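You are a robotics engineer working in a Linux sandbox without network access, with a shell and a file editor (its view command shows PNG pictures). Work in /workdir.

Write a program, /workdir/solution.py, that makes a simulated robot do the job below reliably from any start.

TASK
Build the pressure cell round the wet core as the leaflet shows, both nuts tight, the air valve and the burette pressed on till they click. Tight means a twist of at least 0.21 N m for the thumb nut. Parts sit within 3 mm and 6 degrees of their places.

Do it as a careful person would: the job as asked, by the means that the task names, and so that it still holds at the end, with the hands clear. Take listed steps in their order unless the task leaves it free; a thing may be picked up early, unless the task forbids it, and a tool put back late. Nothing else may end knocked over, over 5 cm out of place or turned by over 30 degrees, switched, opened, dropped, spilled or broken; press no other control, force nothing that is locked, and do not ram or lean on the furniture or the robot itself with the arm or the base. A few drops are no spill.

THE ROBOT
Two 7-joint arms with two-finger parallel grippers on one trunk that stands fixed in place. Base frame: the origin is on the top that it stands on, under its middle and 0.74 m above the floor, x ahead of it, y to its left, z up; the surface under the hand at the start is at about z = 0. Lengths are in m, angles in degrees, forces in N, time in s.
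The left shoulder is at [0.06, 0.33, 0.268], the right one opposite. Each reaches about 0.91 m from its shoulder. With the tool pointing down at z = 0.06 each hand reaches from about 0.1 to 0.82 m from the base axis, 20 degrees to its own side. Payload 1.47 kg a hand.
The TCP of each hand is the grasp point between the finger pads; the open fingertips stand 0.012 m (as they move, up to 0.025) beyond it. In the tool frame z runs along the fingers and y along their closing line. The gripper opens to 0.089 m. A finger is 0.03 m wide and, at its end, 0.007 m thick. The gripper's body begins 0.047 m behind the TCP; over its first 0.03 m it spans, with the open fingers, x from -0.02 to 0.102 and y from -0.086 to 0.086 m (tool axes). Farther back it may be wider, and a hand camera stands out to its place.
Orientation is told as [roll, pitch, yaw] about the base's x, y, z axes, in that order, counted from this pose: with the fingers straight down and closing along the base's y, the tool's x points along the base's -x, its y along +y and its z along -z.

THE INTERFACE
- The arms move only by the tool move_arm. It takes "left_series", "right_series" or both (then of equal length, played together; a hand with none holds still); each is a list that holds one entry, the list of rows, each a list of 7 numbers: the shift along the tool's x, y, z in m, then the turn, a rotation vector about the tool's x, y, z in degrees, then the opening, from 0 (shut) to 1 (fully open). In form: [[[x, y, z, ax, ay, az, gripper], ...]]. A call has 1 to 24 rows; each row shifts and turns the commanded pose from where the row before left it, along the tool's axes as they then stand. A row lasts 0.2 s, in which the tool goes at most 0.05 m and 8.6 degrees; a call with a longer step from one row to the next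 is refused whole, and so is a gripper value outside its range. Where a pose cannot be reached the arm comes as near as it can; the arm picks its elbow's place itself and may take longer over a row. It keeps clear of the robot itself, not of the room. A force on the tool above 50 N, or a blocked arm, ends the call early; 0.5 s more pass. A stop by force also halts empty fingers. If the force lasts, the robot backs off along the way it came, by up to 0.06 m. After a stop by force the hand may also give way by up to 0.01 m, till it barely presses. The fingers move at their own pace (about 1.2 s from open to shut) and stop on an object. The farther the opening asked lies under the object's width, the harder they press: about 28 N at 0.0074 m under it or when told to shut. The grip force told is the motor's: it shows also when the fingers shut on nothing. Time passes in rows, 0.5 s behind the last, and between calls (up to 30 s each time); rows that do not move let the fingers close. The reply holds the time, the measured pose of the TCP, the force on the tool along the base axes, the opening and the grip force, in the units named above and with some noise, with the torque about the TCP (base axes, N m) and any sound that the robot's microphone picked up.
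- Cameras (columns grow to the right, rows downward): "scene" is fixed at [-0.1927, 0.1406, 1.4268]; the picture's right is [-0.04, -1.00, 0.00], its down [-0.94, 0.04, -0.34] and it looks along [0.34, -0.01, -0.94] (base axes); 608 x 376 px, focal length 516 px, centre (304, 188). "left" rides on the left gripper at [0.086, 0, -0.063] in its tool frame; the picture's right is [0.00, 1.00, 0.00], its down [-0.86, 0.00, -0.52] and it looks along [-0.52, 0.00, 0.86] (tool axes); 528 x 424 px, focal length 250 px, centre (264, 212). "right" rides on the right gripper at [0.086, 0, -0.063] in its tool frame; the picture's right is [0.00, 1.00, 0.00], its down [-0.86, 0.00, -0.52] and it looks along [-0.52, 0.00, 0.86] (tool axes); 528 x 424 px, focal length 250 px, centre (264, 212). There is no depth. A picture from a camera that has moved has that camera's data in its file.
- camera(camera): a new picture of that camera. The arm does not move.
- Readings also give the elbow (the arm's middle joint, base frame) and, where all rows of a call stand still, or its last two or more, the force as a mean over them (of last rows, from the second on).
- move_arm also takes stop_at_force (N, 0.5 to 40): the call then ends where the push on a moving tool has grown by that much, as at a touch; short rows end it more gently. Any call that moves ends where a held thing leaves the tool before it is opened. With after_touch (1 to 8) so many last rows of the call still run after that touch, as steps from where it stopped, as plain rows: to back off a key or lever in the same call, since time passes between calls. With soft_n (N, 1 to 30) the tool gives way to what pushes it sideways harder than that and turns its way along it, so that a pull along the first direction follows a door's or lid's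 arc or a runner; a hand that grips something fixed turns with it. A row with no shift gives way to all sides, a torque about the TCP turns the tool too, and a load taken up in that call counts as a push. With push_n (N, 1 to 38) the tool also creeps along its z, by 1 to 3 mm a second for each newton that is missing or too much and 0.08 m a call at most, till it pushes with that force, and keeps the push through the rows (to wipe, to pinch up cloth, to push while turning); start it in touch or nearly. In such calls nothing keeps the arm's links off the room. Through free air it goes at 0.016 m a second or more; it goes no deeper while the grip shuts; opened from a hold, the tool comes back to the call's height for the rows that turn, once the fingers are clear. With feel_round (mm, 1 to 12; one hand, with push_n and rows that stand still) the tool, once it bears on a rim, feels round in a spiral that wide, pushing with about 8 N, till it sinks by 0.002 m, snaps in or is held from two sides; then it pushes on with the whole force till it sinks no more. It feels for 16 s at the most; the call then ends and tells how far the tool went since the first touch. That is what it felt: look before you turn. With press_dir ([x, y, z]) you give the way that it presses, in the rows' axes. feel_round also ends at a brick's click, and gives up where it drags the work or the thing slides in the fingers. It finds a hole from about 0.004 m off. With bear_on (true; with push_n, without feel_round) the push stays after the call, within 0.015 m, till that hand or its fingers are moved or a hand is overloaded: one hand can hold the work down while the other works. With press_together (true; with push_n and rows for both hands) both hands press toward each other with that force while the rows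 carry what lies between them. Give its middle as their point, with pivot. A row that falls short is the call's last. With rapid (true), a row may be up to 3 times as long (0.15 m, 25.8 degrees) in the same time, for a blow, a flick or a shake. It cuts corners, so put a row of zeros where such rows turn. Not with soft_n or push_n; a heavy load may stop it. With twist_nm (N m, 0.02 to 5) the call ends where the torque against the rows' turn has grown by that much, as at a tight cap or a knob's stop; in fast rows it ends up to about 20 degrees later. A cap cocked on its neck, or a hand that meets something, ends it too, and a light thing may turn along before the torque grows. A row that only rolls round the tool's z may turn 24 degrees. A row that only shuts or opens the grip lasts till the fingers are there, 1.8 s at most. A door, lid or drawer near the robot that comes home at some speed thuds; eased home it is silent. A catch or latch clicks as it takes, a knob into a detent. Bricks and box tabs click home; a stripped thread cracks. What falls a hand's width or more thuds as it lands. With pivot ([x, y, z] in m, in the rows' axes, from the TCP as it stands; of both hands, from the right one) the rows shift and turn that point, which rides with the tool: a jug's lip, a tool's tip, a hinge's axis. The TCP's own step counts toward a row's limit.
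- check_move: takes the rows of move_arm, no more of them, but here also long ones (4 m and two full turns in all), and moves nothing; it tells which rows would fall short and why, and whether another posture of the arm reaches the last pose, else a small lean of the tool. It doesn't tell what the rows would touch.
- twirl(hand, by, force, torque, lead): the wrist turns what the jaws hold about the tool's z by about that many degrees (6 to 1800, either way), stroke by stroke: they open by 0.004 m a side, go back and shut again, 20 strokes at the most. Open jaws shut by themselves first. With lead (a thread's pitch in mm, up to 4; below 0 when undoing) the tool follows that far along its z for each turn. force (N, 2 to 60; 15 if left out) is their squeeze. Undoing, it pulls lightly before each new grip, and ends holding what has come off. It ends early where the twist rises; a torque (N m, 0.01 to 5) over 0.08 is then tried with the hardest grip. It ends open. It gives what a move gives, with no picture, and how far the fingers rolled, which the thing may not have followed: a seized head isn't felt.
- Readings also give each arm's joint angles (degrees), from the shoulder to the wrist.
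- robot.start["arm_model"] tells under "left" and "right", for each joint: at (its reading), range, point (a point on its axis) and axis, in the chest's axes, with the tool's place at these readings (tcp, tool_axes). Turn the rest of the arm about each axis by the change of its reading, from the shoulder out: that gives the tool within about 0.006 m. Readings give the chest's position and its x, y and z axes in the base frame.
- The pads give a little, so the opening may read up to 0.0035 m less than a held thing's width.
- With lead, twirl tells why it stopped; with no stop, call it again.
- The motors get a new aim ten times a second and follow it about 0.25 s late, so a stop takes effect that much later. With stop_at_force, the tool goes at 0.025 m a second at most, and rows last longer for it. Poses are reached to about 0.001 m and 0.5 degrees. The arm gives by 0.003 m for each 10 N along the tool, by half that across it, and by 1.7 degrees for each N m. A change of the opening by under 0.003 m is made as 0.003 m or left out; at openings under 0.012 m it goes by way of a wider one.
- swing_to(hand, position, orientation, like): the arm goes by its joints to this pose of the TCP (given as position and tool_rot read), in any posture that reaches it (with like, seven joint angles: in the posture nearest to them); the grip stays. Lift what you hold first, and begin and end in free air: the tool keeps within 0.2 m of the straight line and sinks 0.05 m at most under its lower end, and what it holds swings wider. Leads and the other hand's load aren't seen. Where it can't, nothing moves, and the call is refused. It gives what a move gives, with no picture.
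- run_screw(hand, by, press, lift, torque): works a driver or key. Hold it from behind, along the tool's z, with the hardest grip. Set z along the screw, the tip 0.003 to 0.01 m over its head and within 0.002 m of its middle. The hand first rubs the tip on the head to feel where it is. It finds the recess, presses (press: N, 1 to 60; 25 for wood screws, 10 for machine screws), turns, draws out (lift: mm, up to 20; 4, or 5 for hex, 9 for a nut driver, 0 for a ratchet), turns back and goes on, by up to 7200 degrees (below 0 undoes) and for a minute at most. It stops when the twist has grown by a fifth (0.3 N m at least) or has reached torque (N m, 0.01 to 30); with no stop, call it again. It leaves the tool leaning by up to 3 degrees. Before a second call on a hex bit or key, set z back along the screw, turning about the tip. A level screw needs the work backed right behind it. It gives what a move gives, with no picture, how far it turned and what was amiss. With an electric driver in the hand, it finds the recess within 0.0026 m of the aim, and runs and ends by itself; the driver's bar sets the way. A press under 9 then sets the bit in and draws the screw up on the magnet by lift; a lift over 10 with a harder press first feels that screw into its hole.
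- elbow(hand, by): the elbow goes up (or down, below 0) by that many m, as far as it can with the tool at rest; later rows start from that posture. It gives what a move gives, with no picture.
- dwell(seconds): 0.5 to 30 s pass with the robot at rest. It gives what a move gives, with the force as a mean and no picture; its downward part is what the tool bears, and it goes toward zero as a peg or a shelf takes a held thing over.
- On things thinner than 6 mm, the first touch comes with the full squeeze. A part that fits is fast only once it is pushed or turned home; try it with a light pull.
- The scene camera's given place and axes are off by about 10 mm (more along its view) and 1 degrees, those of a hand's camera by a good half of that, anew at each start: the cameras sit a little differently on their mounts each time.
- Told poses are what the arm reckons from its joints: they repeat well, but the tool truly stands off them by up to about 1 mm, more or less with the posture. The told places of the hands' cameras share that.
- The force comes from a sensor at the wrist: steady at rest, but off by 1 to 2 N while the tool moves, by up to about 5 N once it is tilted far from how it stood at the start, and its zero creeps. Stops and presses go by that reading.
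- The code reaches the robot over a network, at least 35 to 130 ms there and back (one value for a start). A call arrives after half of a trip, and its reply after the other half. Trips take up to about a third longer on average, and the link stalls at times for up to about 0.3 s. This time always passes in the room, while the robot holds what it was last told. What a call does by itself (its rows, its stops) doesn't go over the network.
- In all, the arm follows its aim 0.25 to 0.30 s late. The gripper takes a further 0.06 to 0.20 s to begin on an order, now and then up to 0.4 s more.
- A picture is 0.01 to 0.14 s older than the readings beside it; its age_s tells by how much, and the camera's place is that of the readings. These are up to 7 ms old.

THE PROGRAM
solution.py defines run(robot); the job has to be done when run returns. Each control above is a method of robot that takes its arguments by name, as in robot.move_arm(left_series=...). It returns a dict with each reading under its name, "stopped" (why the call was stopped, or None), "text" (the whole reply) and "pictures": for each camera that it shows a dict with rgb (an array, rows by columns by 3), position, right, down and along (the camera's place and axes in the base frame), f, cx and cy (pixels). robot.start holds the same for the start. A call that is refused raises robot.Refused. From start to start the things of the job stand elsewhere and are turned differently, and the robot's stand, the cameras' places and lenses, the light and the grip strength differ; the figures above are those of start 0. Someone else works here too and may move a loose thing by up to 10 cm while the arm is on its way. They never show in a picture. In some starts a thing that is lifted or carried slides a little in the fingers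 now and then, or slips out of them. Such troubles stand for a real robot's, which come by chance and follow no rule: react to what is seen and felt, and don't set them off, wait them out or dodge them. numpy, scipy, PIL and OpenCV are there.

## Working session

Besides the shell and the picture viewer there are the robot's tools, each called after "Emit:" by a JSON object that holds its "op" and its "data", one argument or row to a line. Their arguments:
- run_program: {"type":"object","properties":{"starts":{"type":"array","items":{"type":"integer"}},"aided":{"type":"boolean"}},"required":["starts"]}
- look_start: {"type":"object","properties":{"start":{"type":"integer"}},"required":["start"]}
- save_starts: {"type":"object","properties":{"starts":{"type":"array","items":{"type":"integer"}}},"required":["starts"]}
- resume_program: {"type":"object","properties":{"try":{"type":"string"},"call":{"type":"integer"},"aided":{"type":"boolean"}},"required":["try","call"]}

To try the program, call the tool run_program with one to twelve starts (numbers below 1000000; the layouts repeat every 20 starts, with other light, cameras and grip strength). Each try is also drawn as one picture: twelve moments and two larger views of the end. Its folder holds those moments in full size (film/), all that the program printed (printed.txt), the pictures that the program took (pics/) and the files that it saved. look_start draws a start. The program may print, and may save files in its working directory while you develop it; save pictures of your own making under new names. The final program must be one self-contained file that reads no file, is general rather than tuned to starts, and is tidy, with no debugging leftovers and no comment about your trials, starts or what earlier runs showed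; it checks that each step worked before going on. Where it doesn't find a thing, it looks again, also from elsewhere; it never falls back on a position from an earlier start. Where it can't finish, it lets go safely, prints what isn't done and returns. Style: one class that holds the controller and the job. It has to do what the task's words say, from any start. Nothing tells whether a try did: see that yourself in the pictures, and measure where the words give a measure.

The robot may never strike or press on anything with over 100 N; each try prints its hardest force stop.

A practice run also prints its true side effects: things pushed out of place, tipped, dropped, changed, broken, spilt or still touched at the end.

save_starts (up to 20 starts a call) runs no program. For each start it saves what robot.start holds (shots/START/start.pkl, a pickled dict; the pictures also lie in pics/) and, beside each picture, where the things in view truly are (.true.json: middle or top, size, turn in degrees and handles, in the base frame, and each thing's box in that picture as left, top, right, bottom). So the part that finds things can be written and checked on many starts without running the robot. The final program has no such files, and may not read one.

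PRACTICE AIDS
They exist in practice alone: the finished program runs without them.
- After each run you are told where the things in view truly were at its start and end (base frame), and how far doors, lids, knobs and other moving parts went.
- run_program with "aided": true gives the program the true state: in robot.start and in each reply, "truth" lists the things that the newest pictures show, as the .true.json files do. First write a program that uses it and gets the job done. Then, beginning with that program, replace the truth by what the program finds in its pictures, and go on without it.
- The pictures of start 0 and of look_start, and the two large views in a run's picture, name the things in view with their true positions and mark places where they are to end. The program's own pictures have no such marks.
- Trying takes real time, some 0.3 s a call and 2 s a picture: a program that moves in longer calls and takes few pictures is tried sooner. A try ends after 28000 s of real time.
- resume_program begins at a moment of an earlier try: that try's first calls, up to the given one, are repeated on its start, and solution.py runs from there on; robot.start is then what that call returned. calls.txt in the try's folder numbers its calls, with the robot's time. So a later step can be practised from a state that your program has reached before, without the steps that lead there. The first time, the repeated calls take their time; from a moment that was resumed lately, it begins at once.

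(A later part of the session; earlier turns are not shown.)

```bash
cd /workdir; ls; ls src runs; wc -l src/*; cat src/a_head.py src/d_init.py
```

```text
a.py
base0.npy
circ.py
dv.py
exp1.py
exp2.py
fitbase.py
lib0.py
lib1.py
lm.py
lm2.py
mont.py
pics
pr.sh
run.py
runs
sheet.py
shots
solution.py
src
start0
t1.py
v
runs:
002_start1
003_start0
004_start8
005_start0
006_start0
007_start0
008_start0
009_start0
010_start0
011_start0
012_start0
013_start0
014_start0
015_start0
016_start20
016_start21
017_start40
017_start41
017_start42
017_start43
017_start44
017_start45
017_start46
017_start47
017_start48
017_start49

src:
a_head.py
b_geom.py
c_move.py
cal.pkl
d_init.py
dev.py
e_plan.py
f_see.py
fake.py
g_find.py
o1.txt
o2.txt
t10.py
t11.py
t2.py
t3.py
t4.py
t5.py
t6.py
t7.py
t8.py
t9.py
tones.pkl
x_collect.py
    138 src/a_head.py
    191 src/b_geom.py
    146 src/c_move.py
      7 src/cal.pkl
     40 src/d_init.py
     36 src/dev.py
     46 src/e_plan.py
    149 src/f_see.py
     25 src/fake.py
    202 src/g_find.py
     15 src/o1.txt
     15 src/o2.txt
     23 src/t10.py
     24 src/t11.py
     11 src/t2.py
     16 src/t3.py
     26 src/t4.py
     16 src/t5.py
     17 src/t6.py
     15 src/t7.py
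     42 src/t8.py
     25 src/t9.py
   8491 src/tones.pkl
     68 src/x_collect.py
   9784 total
"""Builds the pressure cell round the wet core, in the order of the leaflet.

Poses are 4x4 matrices in the base frame. A shape is a list of solids in its
own frame, and a body is a (pose, shape) pair. The same shapes serve to find
things in pictures and to keep the arms clear of them.
"""
from collections import namedtuple
from dataclasses import make_dataclass
from itertools import product
from operator import itemgetter
from types import SimpleNamespace

import cv2
import numpy as np
from scipy.spatial.transform import Rotation

Solid = namedtuple("Solid", "middle half bore paint")

# A pixel carries one bit for each paint that it may show. The ranges are those of
# its lightness, redness and blueness, as logarithms against the green table.
TABLE, PAPER, BLUE, GREY, TAN, CREAM, BRASS, YELLOW, RED, BLACK, SOIL, STEEL, ANY = (1 << bit for bit in range(13))
TONES = {PAPER: ((-0.3, 2), (0.08, 0.22), (0.06, 0.24)), BLUE: ((-3, 2), (-2, 0.12), (0.38, 3)),
         GREY: ((-1.5, 0.6), (0, 0.15), (0.1, 0.32)), TAN: ((-1.1, 0.5), (0.25, 0.42), (-0.34, -0.08)),
         CREAM: ((-0.8, 2), (0.13, 0.31), (-0.22, 0.1)), BRASS: ((-2, 2), (0.05, 0.55), (-3, -0.28)),
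         RED: ((-3, 1), (0.68, 3), (-0.6, 0.3)), BLACK: ((-4, -0.65), (-0.2, 0.22), (-0.35, 0.3)),
         SOIL: ((-2, -0.3), (0.42, 0.7), (-0.55, -0.1)), STEEL: ((-1.4, 2), (0.05, 0.3), (-0.28, 0.32)),
         YELLOW: ((-1.2, 1), (0.15, 0.45), (-3, -0.4))}
CELL = 0.004
GROUND = np.stack(np.meshgrid(np.arange(-0.2, 1.0, CELL), np.arange(-0.6, 0.8, CELL), 0), -1)[:, :, 0]


def box(x0, x1, y0, y1, z0, z1, paint=ANY):
    low, high = np.array([x0, y0, z0], float), np.array([x1, y1, z1], float)
    return Solid((low + high) / 2, abs(high - low) / 2, None, paint)


def tube(radius, z0, z1, paint=ANY, bore=0.0, x=0.0):
    return box(x - radius, x + radius, -radius, radius, z0, z1, paint)._replace(bore=bore)


def pose(x=0.0, y=0.0, z=0.0, yaw=0.0, pitch=0.0, roll=0.0):
    result = np.eye(4)
    result[:3, :3] = Rotation.from_euler("xyz", [roll, pitch, yaw], degrees=True).as_matrix()
    result[:3, 3] = x, y, z
    return result


def nudge(step):
    """The pose of a shift and a rotation vector."""
    result = np.eye(4)
    result[:3, :3] = Rotation.from_rotvec(step[3:]).as_matrix()
    result[:3, 3] = step[:3]
    return result


def carry(frame, points):
    return points @ np.swapaxes(frame[..., :3, :3], -1, -2) + frame[..., None, :3, 3]


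def length(vectors):
    return np.linalg.norm(vectors, axis=-1)


def extent(shape):
    return max(length(solid.middle) + length(solid.half) for solid in shape)


def height(shape):
    return max(solid.middle[2] + solid.half[2] for solid in shape)


def heading(vector):
    return np.degrees(np.arctan2(vector[1], vector[0]))


def wrap(degrees):
    return (degrees + 180) % 360 - 180


def turned(frame, yaw):
    """A pose turned about the upright through its origin."""
    return pose(*frame[:3, 3], yaw) @ pose(*-frame[:3, 3]) @ frame


inverse, first = np.linalg.inv, itemgetter(0)

HANDS = ("left", "right")
DOWN = pose(pitch=180)
FULL_OPENING = 0.0889
ARM_BALLS = 27
STUD_X, STUD_TOP, PORT_X = 0.0475, 0.127, 0.106

REST = np.array([0.0, -62, 0, 110, 0, 132, 0])
SURVEY = (("right", 0.42, 0.08, 70), ("right", 0.13, -0.14, 170), ("left", 0.55, 0.28, -60),
          ("left", 0.28, 0.48, -120), ("left", 0.2, 0.15, -150))
WIDER_SURVEY = (("left", 0.72, 0.3, 0), ("left", 0.55, 0.55, 30), ("right", 0.3, -0.2, 100),
                ("right", 0.05, -0.12, 150), ("left", 0.1, 0.15, -120), ("right", 0.45, 0.1, 0))

FOOT = [tube(0.066, 0, 0.02)]
POST = [tube(0.046, 0, 0.04), box(-0.04, 0.04, -0.03, 0.03, 0.04, 0.085),
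        box(-0.125, 0.055, -0.026, 0.026, 0.085, 0.115), box(-0.02, 0.016, -0.017, 0.017, 0.115, 1.2)]
BASE = [box(-0.075, 0.1357, -0.05, 0.05, 0, 0.008, BLUE),
        box(-0.063, 0.063, -0.0385, 0.0385, 0.008, 0.034, GREY), tube(0.0284, 0.0338, 0.034, GREY),
        tube(0.013, 0.008, 0.027, x=PORT_X), tube(0.003, 0.027, 0.038, x=PORT_X),
        tube(0.003, 0.034, STUD_TOP, x=STUD_X), tube(0.003, 0.034, STUD_TOP, x=-STUD_X),
        box(-0.098, -0.075, -0.012, 0.012, 0, 0.0045), box(0.1357, 0.1587, -0.012, 0.012, 0, 0.0045)]
SHEET = [box(-0.21, 0.21, 0, 0.3, -0.002, 0, PAPER)]
SHEET_LEAN, SHEET_FOLD = pose(roll=62), pose(y=0.3, roll=-141)

# pinch: height on the axis that the pads take; low: how far over the foot the fingertips stay;
# wall: how far off the axis a ring is taken; width: the opening on it; seats: (x, z) of its foot
# on the base; lead: how far over its seat it first meets what it goes into or onto.
Kind = make_dataclass("Kind", "name shape pinch low wall width seats lead".split(), eq=False)
DISC = Kind("porous disc", [tube(0.0268, 0, 0.0105, TAN)], 0.008, 0.0045, 0, 0.053, [(0, 0.030)], 0.004)
SLEEVE = Kind("seal sleeve", [tube(0.030, 0, 0.0145, BLACK, 0.0278)],
              0.012, 0.0085, 0.0266, 0.007, [(0, 0.034)], 0.0065)
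CORE = Kind("wet core", [tube(0.0267, 0, 0.050, STEEL), tube(0.025, 0.0499, 0.0503, SOIL)],
            0.036, 0.024, 0, 0.053, [(0, 0.041)], 0.0075)
COLLAR = Kind("seal collar", [tube(0.030, 0.0085, 0.013, RED, 0.0225), tube(0.030, 0, 0.0085, RED, 0.028)],
              0.011, 0.0085, 0.0234, 0.013, [(0, 0.0825)], 0.0085)
HEAD = Kind("cell head", [tube(0.030, 0, 0.012, CREAM), tube(0.014, 0.012, 0.026, CREAM),
                          tube(0.0048, 0.026, 0.036), box(-0.04, 0.04, -0.0065, 0.0065, 0.0004, 0.0116, CREAM),
                          *(tube(0.011, 0, 0.012, CREAM, 0.0036, x) for x in (STUD_X, -STUD_X))],
            0.02, 0.0135, 0, 0.028, [(0, 0.096)], 0.031)
SPACER = Kind("spacer", [tube(0.010, 0, 0.0098, STEEL, 0.0036)],
              0.007, 0.0015, 0, 0.020, [(STUD_X, 0.108), (-STUD_X, 0.108)], 0.019)
NUT = Kind("thumb nut", [tube(0.014, 0.005, 0.016, BRASS, 0.0032), tube(0.007, 0, 0.005, BRASS, 0.0032)],
           0.010, 0.003, 0, 0.027, [(STUD_X, 0.124), (-STUD_X, 0.124)], 0.003)
VALVE = Kind("air valve", [tube(0.011, 0, 0.028, BLUE), tube(0.006, 0.028, 0.033, BRASS),
                           tube(0.0034, 0.033, 0.045, BRASS)], 0.024, 0.008, 0, 0.022, [(0, 0.122)], 0.01)
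BURETTE = Kind("burette", [tube(0.013, 0, 0.02, BRASS), tube(0.0087, 0.02, 0.12), tube(0.012, 0.12, 0.128, YELLOW)],
               0.085, 0.068, 0, 0.017, [(PORT_X, 0.028)], 0.01)
KINDS = (DISC, SLEEVE, CORE, COLLAR, HEAD, SPACER, NUT, VALVE, BURETTE)
SEARCH_ORDER = (HEAD, CORE, DISC, COLLAR, SLEEVE, VALVE, BURETTE, NUT, SPACER)


class Unfinished(Exception):
    """A step that could not be done."""


class CellBuilder:
    """The controller and the job."""

    def __init__(self, robot):
        self.robot, self.reply = robot, robot.start
        self.chest = np.array(robot.start["chest position"], float)
        self.arms = {}
        for hand, side in zip(HANDS, (1, -1)):
            model = robot.start["arm_model"][hand]
            self.arms[hand] = SimpleNamespace(
                model=model, side=side, shoulder=self.chest + model["point"][1], aim=self.tool(hand),
                opening=min(self.width(hand), FULL_OPENING), load=None, parked=False,
                mount=inverse(self.tool(hand)) @ self.camera_pose(robot.start["pictures"][hand]))
        self.overview = self.make_view("scene", robot.start["pictures"]["scene"])
        self.base = self.leaflet = None
        self.table = np.ones(GROUND.shape[:2], bool)
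        self.floor = 0.28
        self.walls, self.views = [], []
        self.parts = [SimpleNamespace(kind=kind, shape=kind.shape, pose=None, last=None, grasp=None,
                                      tumbled=False, seated=False) for kind in SEARCH_ORDER for _ in kind.seats]

    @staticmethod
    def camera_pose(picture):
        result = pose(*picture["position"])
        axes = np.transpose([picture["right"], picture["down"], picture["along"]])
        result[:3, :3] = Rotation.from_matrix(axes).as_matrix()
        return result

    def bodies(self, without=()):
        """What stands on the table, as far as it is known."""
        result = [(part.pose, part.shape) for part in self.parts
                  if part.pose is not None and not any(part is skipped for skipped in without)]
        result += [(np.eye(4), POST)] + [(pose(*arm.shoulder[:2]), FOOT) for arm in self.arms.values()]
        if self.base is not None:
            result.append((self.base, BASE))
        if self.leaflet is not None:
            result += [(self.leaflet, SHEET), (self.leaflet @ SHEET_FOLD, SHEET)]
        return result
```

```bash
cd /workdir; cat src/b_geom.py src/c_move.py src/e_plan.py
```

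```text
    # ------------------------------------------------------------ geometry

    @staticmethod
    def distance(points, bodies):
        """Signed distance from each point to the nearest of the bodies."""
        nearest = np.full(points.shape[:-1], 1.0)
        for frame, shape in bodies:
            local = (points - frame[:3, 3]) @ frame[:3, :3]
            near = length(local) < extent(shape) + 0.15
            local, least = local[near], nearest[near]
            for middle, half, bore, _ in shape:
                out = abs(local - middle)
                if bore is None:
                    out -= half
                else:
                    radius = length(out[:, :2])
                    side = np.maximum(radius - half[0], bore - radius if bore else -1)
                    out = np.stack([side, out[:, 2] - half[2]], -1)
                least = np.minimum(least, length(np.maximum(out, 0)) + np.minimum(out.max(-1), 0))
            nearest[near] = least
        return nearest

    @staticmethod
    def trace(eye, rays, bodies, grow=0.0):
        """After how many lengths each ray from the eye meets a body, grown by so much, and the paint there."""
        depths, paints = np.full(len(rays), np.inf), np.zeros(len(rays), np.uint16)
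        units = rays / length(rays)[:, None]
        for frame, shape in bodies:
            origin = (eye - frame[:3, 3]) @ frame[:3, :3]
            passing = origin @ origin - (units @ (frame[:3, 3] - eye)) ** 2
            near = np.flatnonzero(passing < (extent(shape) + abs(grow)) ** 2)
            ray = rays[near] @ frame[:3, :3] + 1e-12
            flat = (ray[:, :2] ** 2).sum(1)
            for middle, half, bore, paint in shape if len(near) else ():
                start = origin - middle
                a, b = (-half - grow - start) / ray, (half + grow - start) / ray
                enter, leave = np.maximum(np.minimum(a, b).max(1), 0), np.maximum(a, b).min(1)
                if bore is not None:
                    closest = -(ray[:, :2] @ start[:2]) / flat
                    miss = start[:2] @ start[:2] - closest ** 2 * flat
                    outer, inner = (np.sqrt(np.maximum(r * r - miss, 0) / flat)
                                    for r in (half[0] + grow, max(bore - grow, 0) if bore else 0))
                    enter, leave = np.maximum(enter, closest - outer), np.minimum(leave, closest + outer)
                    enter = np.where(abs(enter - closest) < inner, closest + inner, enter)
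                hit = (enter < leave) & (enter < depths[near]) & (half.min() + grow > 0)
                depths[near[hit]], paints[near[hit]] = enter[hit], paint
        return depths, paints

    @staticmethod
    def balls(shape):
        """Rows of (x, y, z, radius) that roughly fill a shape."""
        rows = []
        for middle, half, bore, _ in shape:
            radius = half.min()
            spans = [np.linspace(radius - h, h - radius, int(np.ceil(1.2 * (h / radius - 1))) + 1) for h in half]
            rows += [[*(middle + at), radius] for at in product(*spans)
                     if bore is None or np.hypot(*at[:2]) <= half[0] - radius + 0.002]
        return np.array(rows)

    @staticmethod
    def fingertip(opening):
        """How far the fingertips stand beyond the TCP."""
        return np.sqrt(0.055 ** 2 - (opening / 2 - 0.009) ** 2) - 0.03

    def finger_shape(self, opening):
        pad, tip = opening / 2, self.fingertip(opening)
        return [solid for side in (-1, 1) for solid in (
            box(-0.015, 0.015, side * pad, side * (pad + 0.007), tip - 0.016, tip),
            box(-0.015, 0.015, side * pad, side * (pad + 0.0135), tip - 0.055, tip - 0.014),
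            box(-0.016, 0.016, side * (pad + 0.006), side * (pad + 0.028), tip - 0.07, tip - 0.042),
            box(-0.016, 0.016, side * (pad + 0.012), side * (pad + 0.045), -0.085, -0.042))]

    def hand_shape(self, hand, opening):
        x, y, z = self.arms[hand].mount[:3, 3]
        return self.finger_shape(opening) + [
            box(-0.023, 0.023, -0.052, 0.052, -0.1, -0.047), box(-0.038, 0.038, -0.04, 0.04, -0.17, -0.085),
            box(-0.058, -0.03, -0.019, 0.019, -0.122, -0.08), box(0.03, x, -0.012, 0.012, -0.14, -0.1),
            box(x - 0.025, x + 0.025, y - 0.025, y + 0.025, z - 0.045, z + 0.012)]

    # ---------------------------------------------------------- kinematics

    def chain(self, hand, joints):
        """Tool poses, joint axes and points on these axes for rows of joint angles."""
        model = self.arms[hand].model
        turn = np.tile(np.eye(3), (len(joints), 1, 1))
        shift = np.tile(self.chest, (len(joints), 1))
        axes, points = [], []
        for axis, point, angle in zip(model["axis"], model["point"], np.radians(joints - model["at"]).T):
            axes.append(turn @ axis)
            points.append(turn @ point + shift)
            turn = Rotation.from_rotvec(axes[-1] * angle[:, None]).as_matrix() @ turn
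            shift = points[-1] - turn @ point
        tool = np.tile(np.eye(4), (len(joints), 1, 1))
        tool[:, :3, :3] = turn @ np.transpose(model["tool_axes"])
        tool[:, :3, 3] = turn @ model["tcp"] + shift
        return tool, np.stack(axes, 1), np.stack(points, 1)

    def postures(self, hand, goals, seeds=None):
        """Joint angles with the elbow up for each tool pose; NaN where there are none."""
        arm, goals = self.arms[hand], np.array(goals)
        low, high = np.transpose(arm.model["range"])
        result = np.full((len(goals), 7), np.nan)
        for forearm in (0, 70, -70) if seeds is None else (None,):
            todo = np.isnan(result[:, 0]) & ((not forearm) | (goals[:, 2, 2] > -0.99))
            goal = goals[todo]
            if not len(goal):
                continue
            if seeds is None:
                wrist = goal[:, :3, 3] - 0.25 * goal[:, :3, 2] - arm.shoulder
                joints = np.tile([0.0, 0, 0, 110, forearm, 70, 0], (len(goal), 1))
                joints[:, 0] = -arm.side * heading(wrist.T)
                twist = np.swapaxes(self.chain(hand, joints)[0], 1, 2)[:, :3, :3] @ goal[:, :3, :3]
                joints[:, 6] = heading(twist[:, :2, 1].T) - 90
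                joints[:, 6] *= -arm.side
            else:
                joints = np.nan_to_num(seeds)
            for _ in range(30):
                tool, axes, points = self.chain(hand, joints)
                turn = Rotation.from_matrix(goal[:, :3, :3] @ np.swapaxes(tool[:, :3, :3], 1, 2)).as_rotvec()
                error = np.hstack([goal[:, :3, 3] - tool[:, :3, 3], 0.3 * turn])
                if length(error).max() < 2e-4:
                    break
                slope = np.concatenate([np.cross(axes, tool[:, None, :3, 3] - points), 0.3 * axes], -1)
                slope[:, 2] = 0
                step = slope @ np.linalg.solve(np.swapaxes(slope, 1, 2) @ slope + 1e-4 * np.eye(6), error[..., None])
                joints += np.degrees(step[..., 0] / np.maximum(abs(step).max(1) / 0.5, 1))
            if seeds is None:
                joints = wrap(joints)
            good = (length(error) < 1e-3) & (joints > low + 4).all(1) & (joints < high - 4).all(1)
            good &= joints[:, 3] > 28
            result[np.flatnonzero(todo)[good]] = joints[good]
        return result

    def arm_balls(self, hand, joints, opening, load=None):
        """Ball middles for each posture, and radii, from the arm's foot out to the fingers and their load."""
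        tool, axes, points = self.chain(hand, joints)
        side, along = self.arms[hand].side, tool[:, :3, 2]
        shoulder, elbow, wrist, flange = (points[:, i] for i in (1, 3, 5, 6))
        upper = (points[:, 2] - shoulder) / 0.293
        fore = axes[:, 4] * np.sign((axes[:, 4] * (wrist - elbow)).sum(1))[:, None]
        bulge1, bulge3, bulge5 = -0.07 * side * axes[:, 1], 0.075 * side * axes[:, 3], 0.055 * side * axes[:, 5]
        links = [(shoulder * [1, 1, 0], shoulder, 6, 0.052),
                 (shoulder + bulge1, shoulder + bulge1 + 0.12 * upper, 3, 0.05),
                 (shoulder + 0.14 * upper, shoulder + 0.24 * upper, 3, 0.05),
                 (elbow, elbow + bulge3, 2, 0.046),
                 (wrist - 0.25 * fore + bulge3, wrist - 0.25 * fore, 2, 0.046),
                 (wrist - 0.2 * fore, wrist - 0.15 * fore, 2, 0.044),
                 (wrist - 0.1 * fore + bulge5, wrist + bulge5, 3, 0.04),
                 (wrist, flange - 0.11 * along, 2, 0.046),
                 (flange - 0.06 * along, flange + 0.06 * along, 4, 0.042)]
        gripper = self.balls(self.hand_shape(hand, opening))
        middles = [np.linspace(a, b, count, axis=1) for a, b, count, _ in links] + [carry(tool, gripper[:, :3])]
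        radii = [np.full(count, radius) for _, _, count, radius in links] + [gripper[:, 3]]
        if load:
            filling = self.balls(load[1])
            middles.append(carry(tool @ load[0], filling[:, :3]))
            radii.append(filling[:, 3])
        return np.concatenate(middles, 1), np.concatenate(radii)

    @staticmethod
    def ball_gap(middles, radii, other_middles, other_radii):
        squares = ((middles ** 2).sum(-1)[..., None] + (other_middles ** 2).sum(-1)[..., None, :]
                   - 2 * middles @ np.swapaxes(other_middles, -1, -2))
        return (np.sqrt(np.maximum(squares, 0)) - radii[:, None] - other_radii).min((-1, -2))

    def clearance(self, hand, joints, opening, load=None, without=(), planning=False, floor=0.0):
        """The least gap to the room, the things and the robot itself in each posture; -1 for none.

        Down at the work, where no floor is given, the fingers' gaps count threefold.
        In planning, the other arm is taken to be parked.
        """
        result = np.full(len(joints), -1.0)
        valid = ~np.isnan(joints).any(1)
        if not valid.any():
            return result
        middles, radii = self.arm_balls(hand, joints[valid], opening, load)
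        moving, slim = middles[:, 6:], radii[6:] < 0.009
        gaps = self.distance(moving, self.bodies(without))
        for normal, offset in self.walls:
            gaps = np.minimum(gaps, offset - moving[..., :2] @ normal)
        gaps[:, 6:] = np.minimum(gaps, moving[..., 2] - floor + 0.05 * slim)[:, 6:]
        gaps -= radii[6:]
        gaps[:, slim] *= 1 if floor else 3
        own = self.ball_gap(middles[:, 18:], radii[18:], middles[:, :12], radii[:12])
        other = self.other(hand)
        posture = REST if planning and not self.arms[other].parked else self.joints(other)
        other_middles, other_radii = self.arm_balls(other, posture[None], self.arms[other].opening)
        foreign = self.ball_gap(middles, radii, other_middles[0], other_radii)
        result[valid] = np.minimum(gaps.min(1), np.minimum(own, foreign - 0.03))
        return result

    # -------------------------------------------------------------- motion

    @staticmethod
    def other(hand):
        return HANDS[hand == "left"]

    def read(self, hand, name):
        return np.array(self.reply[f"{hand}_{name}"], float)

    def tool(self, hand):
        roll, pitch, yaw = self.read(hand, "tool_rot")
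        return pose(*self.read(hand, "position"), yaw, pitch, roll) @ DOWN

    def joints(self, hand):
        return self.read(hand, "joint angles")

    def rows_to(self, hand, goal, step, start=None):
        arm = self.arms[hand]
        change = inverse(arm.aim if start is None else start) @ goal
        turn = Rotation.from_matrix(change[:3, :3]).as_rotvec()
        count = int(np.ceil(max(length(change[:3, 3]) / step, np.degrees(length(turn)) / 8, 1)))
        shifts = Rotation.from_rotvec(-np.outer(np.arange(count) / count, turn)).apply(change[:3, 3] / count)
        return [[*shift, *np.degrees(turn / count), arm.opening / FULL_OPENING] for shift in shifts]

    def play(self, hand, rows, **options):
        """Runs rows and returns why they were stopped, or None."""
        for at in range(0, len(rows), 24):
            series = [np.array(rows[at:at + 24], float).tolist()]
            self.reply = self.robot.move_arm(**{hand + "_series": series}, **options)
            if self.reply["stopped"]:
                break
        return self.reply["stopped"]

    def move(self, hand, goal, step=0.04, force=None, rest=0):
        """Takes the tool straight to a pose; True if it got there, False if it was stopped."""
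        arm = self.arms[hand]
        rows = self.rows_to(hand, goal, step) + [[0] * 6 + [arm.opening / FULL_OPENING]] * rest
        stopped = self.play(hand, rows, **({"stop_at_force": force} if force else {}))
        reached, way = self.tool(hand), goal[:3, 3] - arm.aim[:3, 3]
        if stopped and "row's line" in self.reply["text"] and length(way) > 1e-4:
            goal = pose(*way * ((reached - goal)[:3, 3] @ way) / (way @ way)) @ goal
        elif stopped:
            goal = reached
        astray = length((reached - goal)[:3, 3]) > 0.005 or abs(reached - goal).max() > 0.04
        arm.aim = reached if astray else goal
        return not (stopped or astray)

    def grip(self, hand, opening):
        """Sets the fingers and returns the opening that they come to."""
        arm = self.arms[hand]
        arm.opening = float(np.clip(opening, 0, FULL_OPENING))
        if self.play(hand, [[0] * 6 + [arm.opening / FULL_OPENING]]):
            arm.aim = self.tool(hand)
        return self.width(hand)

    def width(self, hand):
        return float(self.read(hand, "gripper_width"))

    def swing(self, hand, joints, goal=None):
        goal = self.chain(hand, joints[None])[0][0] if goal is None else goal
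        angles = Rotation.from_matrix((goal @ DOWN)[:3, :3]).as_euler("xyz", degrees=True)
        try:
            self.reply = self.robot.swing_to(hand=hand, position=goal[:3, 3].tolist(), orientation=angles.tolist(),
                                             like=joints.tolist())
        except self.robot.Refused:
            return False
        arrived = not self.reply["stopped"] and length((self.tool(hand) - goal)[:3, 3]) < 0.005
        self.arms[hand].aim = goal if arrived else self.tool(hand)
        return arrived

    def routes(self, hand, end):
        """Yields lists of postures that lead to the end through free air, the short ones first."""
        arm, start = self.arms[hand], self.joints(hand)
        load, known = arm.load and (arm.load.grasp, arm.load.shape), {}

        def gaps(joints):
            return self.clearance(hand, joints, self.width(hand), load, [arm.load], floor=self.floor)

        def free(i, j):
            if (i, j) not in known:
                count = int(abs(nodes[j] - nodes[i]).max() / 5) + 3
                sag = 0.1 * np.minimum(np.arange(count), np.arange(count)[::-1]) / count
                found = gaps(np.linspace(nodes[i], nodes[j], count))
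                known[i, j] = (found > np.minimum(0.025, min(found[0], found[-1]) - 0.004 + 0.3 * sag)).all()
            return known[i, j]

        nodes = np.array([start, end])
        if free(0, 1):
            yield [end]
        tools = self.chain(hand, nodes)[0]
        raised = self.postures(hand, [pose(z=z) @ tool for z in (0.08, 0.17) for tool in tools], np.tile(nodes, (2, 1)))
        folded = [[bearing, shoulder, 0, elbow, 0, 180 - shoulder - elbow, roll]
                  for bearing in np.linspace(start[0], end[0], 3) for roll in np.linspace(start[6], end[6], 3)
                  for shoulder, elbow in ((-35, 120), (-10, 95), (5, 70))]
        vias = np.vstack([raised, folded])
        nodes = np.vstack([nodes, vias[gaps(vias) > 0.02]])
        inner = range(2, len(nodes))
        paths = [(0, i, 1) for i in inner] + [(0, i, j, 1) for i in inner for j in inner if i != j]
        paths.sort(key=lambda path: length(np.diff(nodes[list(path)], axis=0)).sum() + 60 * len(path))
        for path in paths[:250]:
            if all(free(i, j) for i, j in zip(path, path[1:])):
                yield list(nodes[list(path[1:])])

    def swing_along(self, hand, joints, goal=None):
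        """Swings the arm to a posture through free air; False where no way is found or the arm is stopped."""
        for _, route in zip(range(3), self.routes(hand, joints)):
            before, vias = self.joints(hand), []
            for start, end in zip([before] + route, route):
                vias += list(np.linspace(start, end, int(abs(end - start)[0] / 70) + 2)[1:])
            if all(self.swing(hand, via) for via in vias[:-1]) and self.swing(hand, joints, goal):
                return True
            if abs(self.joints(hand) - before).max() > 1:
                break
        return False

    def park(self, hand):
        """Draws an arm back over its own foot."""
        arm = self.arms[hand]
        if not arm.parked:
            rests = np.array([[bearing, *REST[1:6], roll] for bearing in range(-45, 46, 15)
                              for roll in (self.joints(hand)[6], -130, 0, 130)])
            merits = np.minimum(self.clearance(hand, rests, arm.opening, planning=True), 0.08)
            merits -= 2e-4 * abs(rests[:, 0]) + 3e-5 * abs(rests[:, 6] - self.joints(hand)[6])
            arm.parked = any(self.swing_along(hand, rests[best]) for best in np.argsort(-merits)[:3])
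        return arm.parked

    def travel(self, hand, joints, goal):
        """Parks the other arm and swings this one to a tool pose, in the given posture."""
        if not self.park(self.other(hand)) and not self.arms[hand].load and self.park(hand):
            self.park(self.other(hand))
        self.arms[hand].parked = False
        return self.swing_along(hand, joints, goal)

    def look_at(self, hand, target, distance, bearing, slant):
        """Takes a picture of a point from about this side; None where no such place is free."""
        goals = [pose(*target, bearing + turn, -lean) @ DOWN @ pose(z=-distance - back, yaw=90)
                 @ inverse(self.arms[hand].mount)
                 for turn in (0, 20, -20, 45, -45, 80, -80, 130, -130, 180)
                 for back in (0, 0.06) for lean in (slant, 25, 40)]
        joints = self.postures(hand, goals)
        gaps = self.clearance(hand, joints, self.arms[hand].opening, planning=True, floor=self.floor)
        for best in np.flatnonzero(gaps > 0.03)[:12:4]:
            if self.travel(hand, joints[best], goals[best]):
                return self.look(hand)
        return None

    # ------------------------------------------------------------ planning

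    @staticmethod
    def lying(part):
        return abs(part.pose[2, 2]) < 0.5

    def grasp_pose(self, part, yaw, tilt):
        """The tool pose that takes a part from this side, leaning by tilt about the closing line."""
        kind = part.kind
        pinch = carry(part.pose, np.array([[0, 0, kind.pinch]]))[0]
        depth = pinch[2] - (0.002 if self.lying(part) else part.pose[2, 3] + kind.low)
        cos, sin = np.cos(np.radians(tilt)), abs(np.sin(np.radians(tilt)))
        aside = max(0.015 - depth / (cos + sin), 0) * min(abs(tilt) / 15, 1)
        along = self.fingertip(kind.width) - (depth - (0.015 - aside) * sin) / cos
        return pose(*pinch, yaw, tilt) @ DOWN @ pose(np.sign(tilt) * aside, -kind.wall, -along)

    @staticmethod
    def wide(kind):
        """The opening with which the fingers come round a part."""
        return kind.width + (0.015 if kind.wall else 0.014)

    def lifts(self, tool, kind):
        """Heights over a tool pose: a look at the work, and where the arm may swing with the part."""
        return 0.06, max(0.17 + kind.low + 0.025 - tool[2, 3], 0.08)

    def rate(self, hand, tools, kind, opening, without=()):
        """For tool poses at the work: a merit (below 0 where they won't do) and the postures over them."""
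        joints = self.postures(hand, tools)
        stages = [joints]
        gaps = self.clearance(hand, joints, opening, None, without, False)
        joints[gaps < 0.001] = np.nan
        alive = gaps >= 0.001
        if not alive.any():
            return np.full(len(tools), -1.0), np.stack([joints] * 4, 1)
        for heights in np.transpose([(0.025, *self.lifts(tool, kind)) for tool in tools]):
            joints = np.full_like(joints, np.nan)
            joints[alive] = self.postures(hand, [pose(z=z) @ tool for z, tool in zip(heights[alive], np.array(tools)[alive])],
                                          stages[-1][alive])
            gaps = np.minimum(gaps, self.clearance(hand, joints, opening, None, without, False))
            stages.append(joints)
        stages = np.stack(stages, 1)
        strain = (np.maximum(55 - stages[..., 3], 0) + np.maximum(stages[..., 3] - 160, 0)
                  + np.maximum(abs(stages[..., 6]) - 150, 0) + np.maximum(20 - abs(stages[..., 5]), 0)).max(1)
        merit = 1 + np.minimum(gaps, 0.025) / 0.025 - np.nan_to_num(strain) / 100
        return np.where(gaps >= 0.001, merit, -1.0), stages
```

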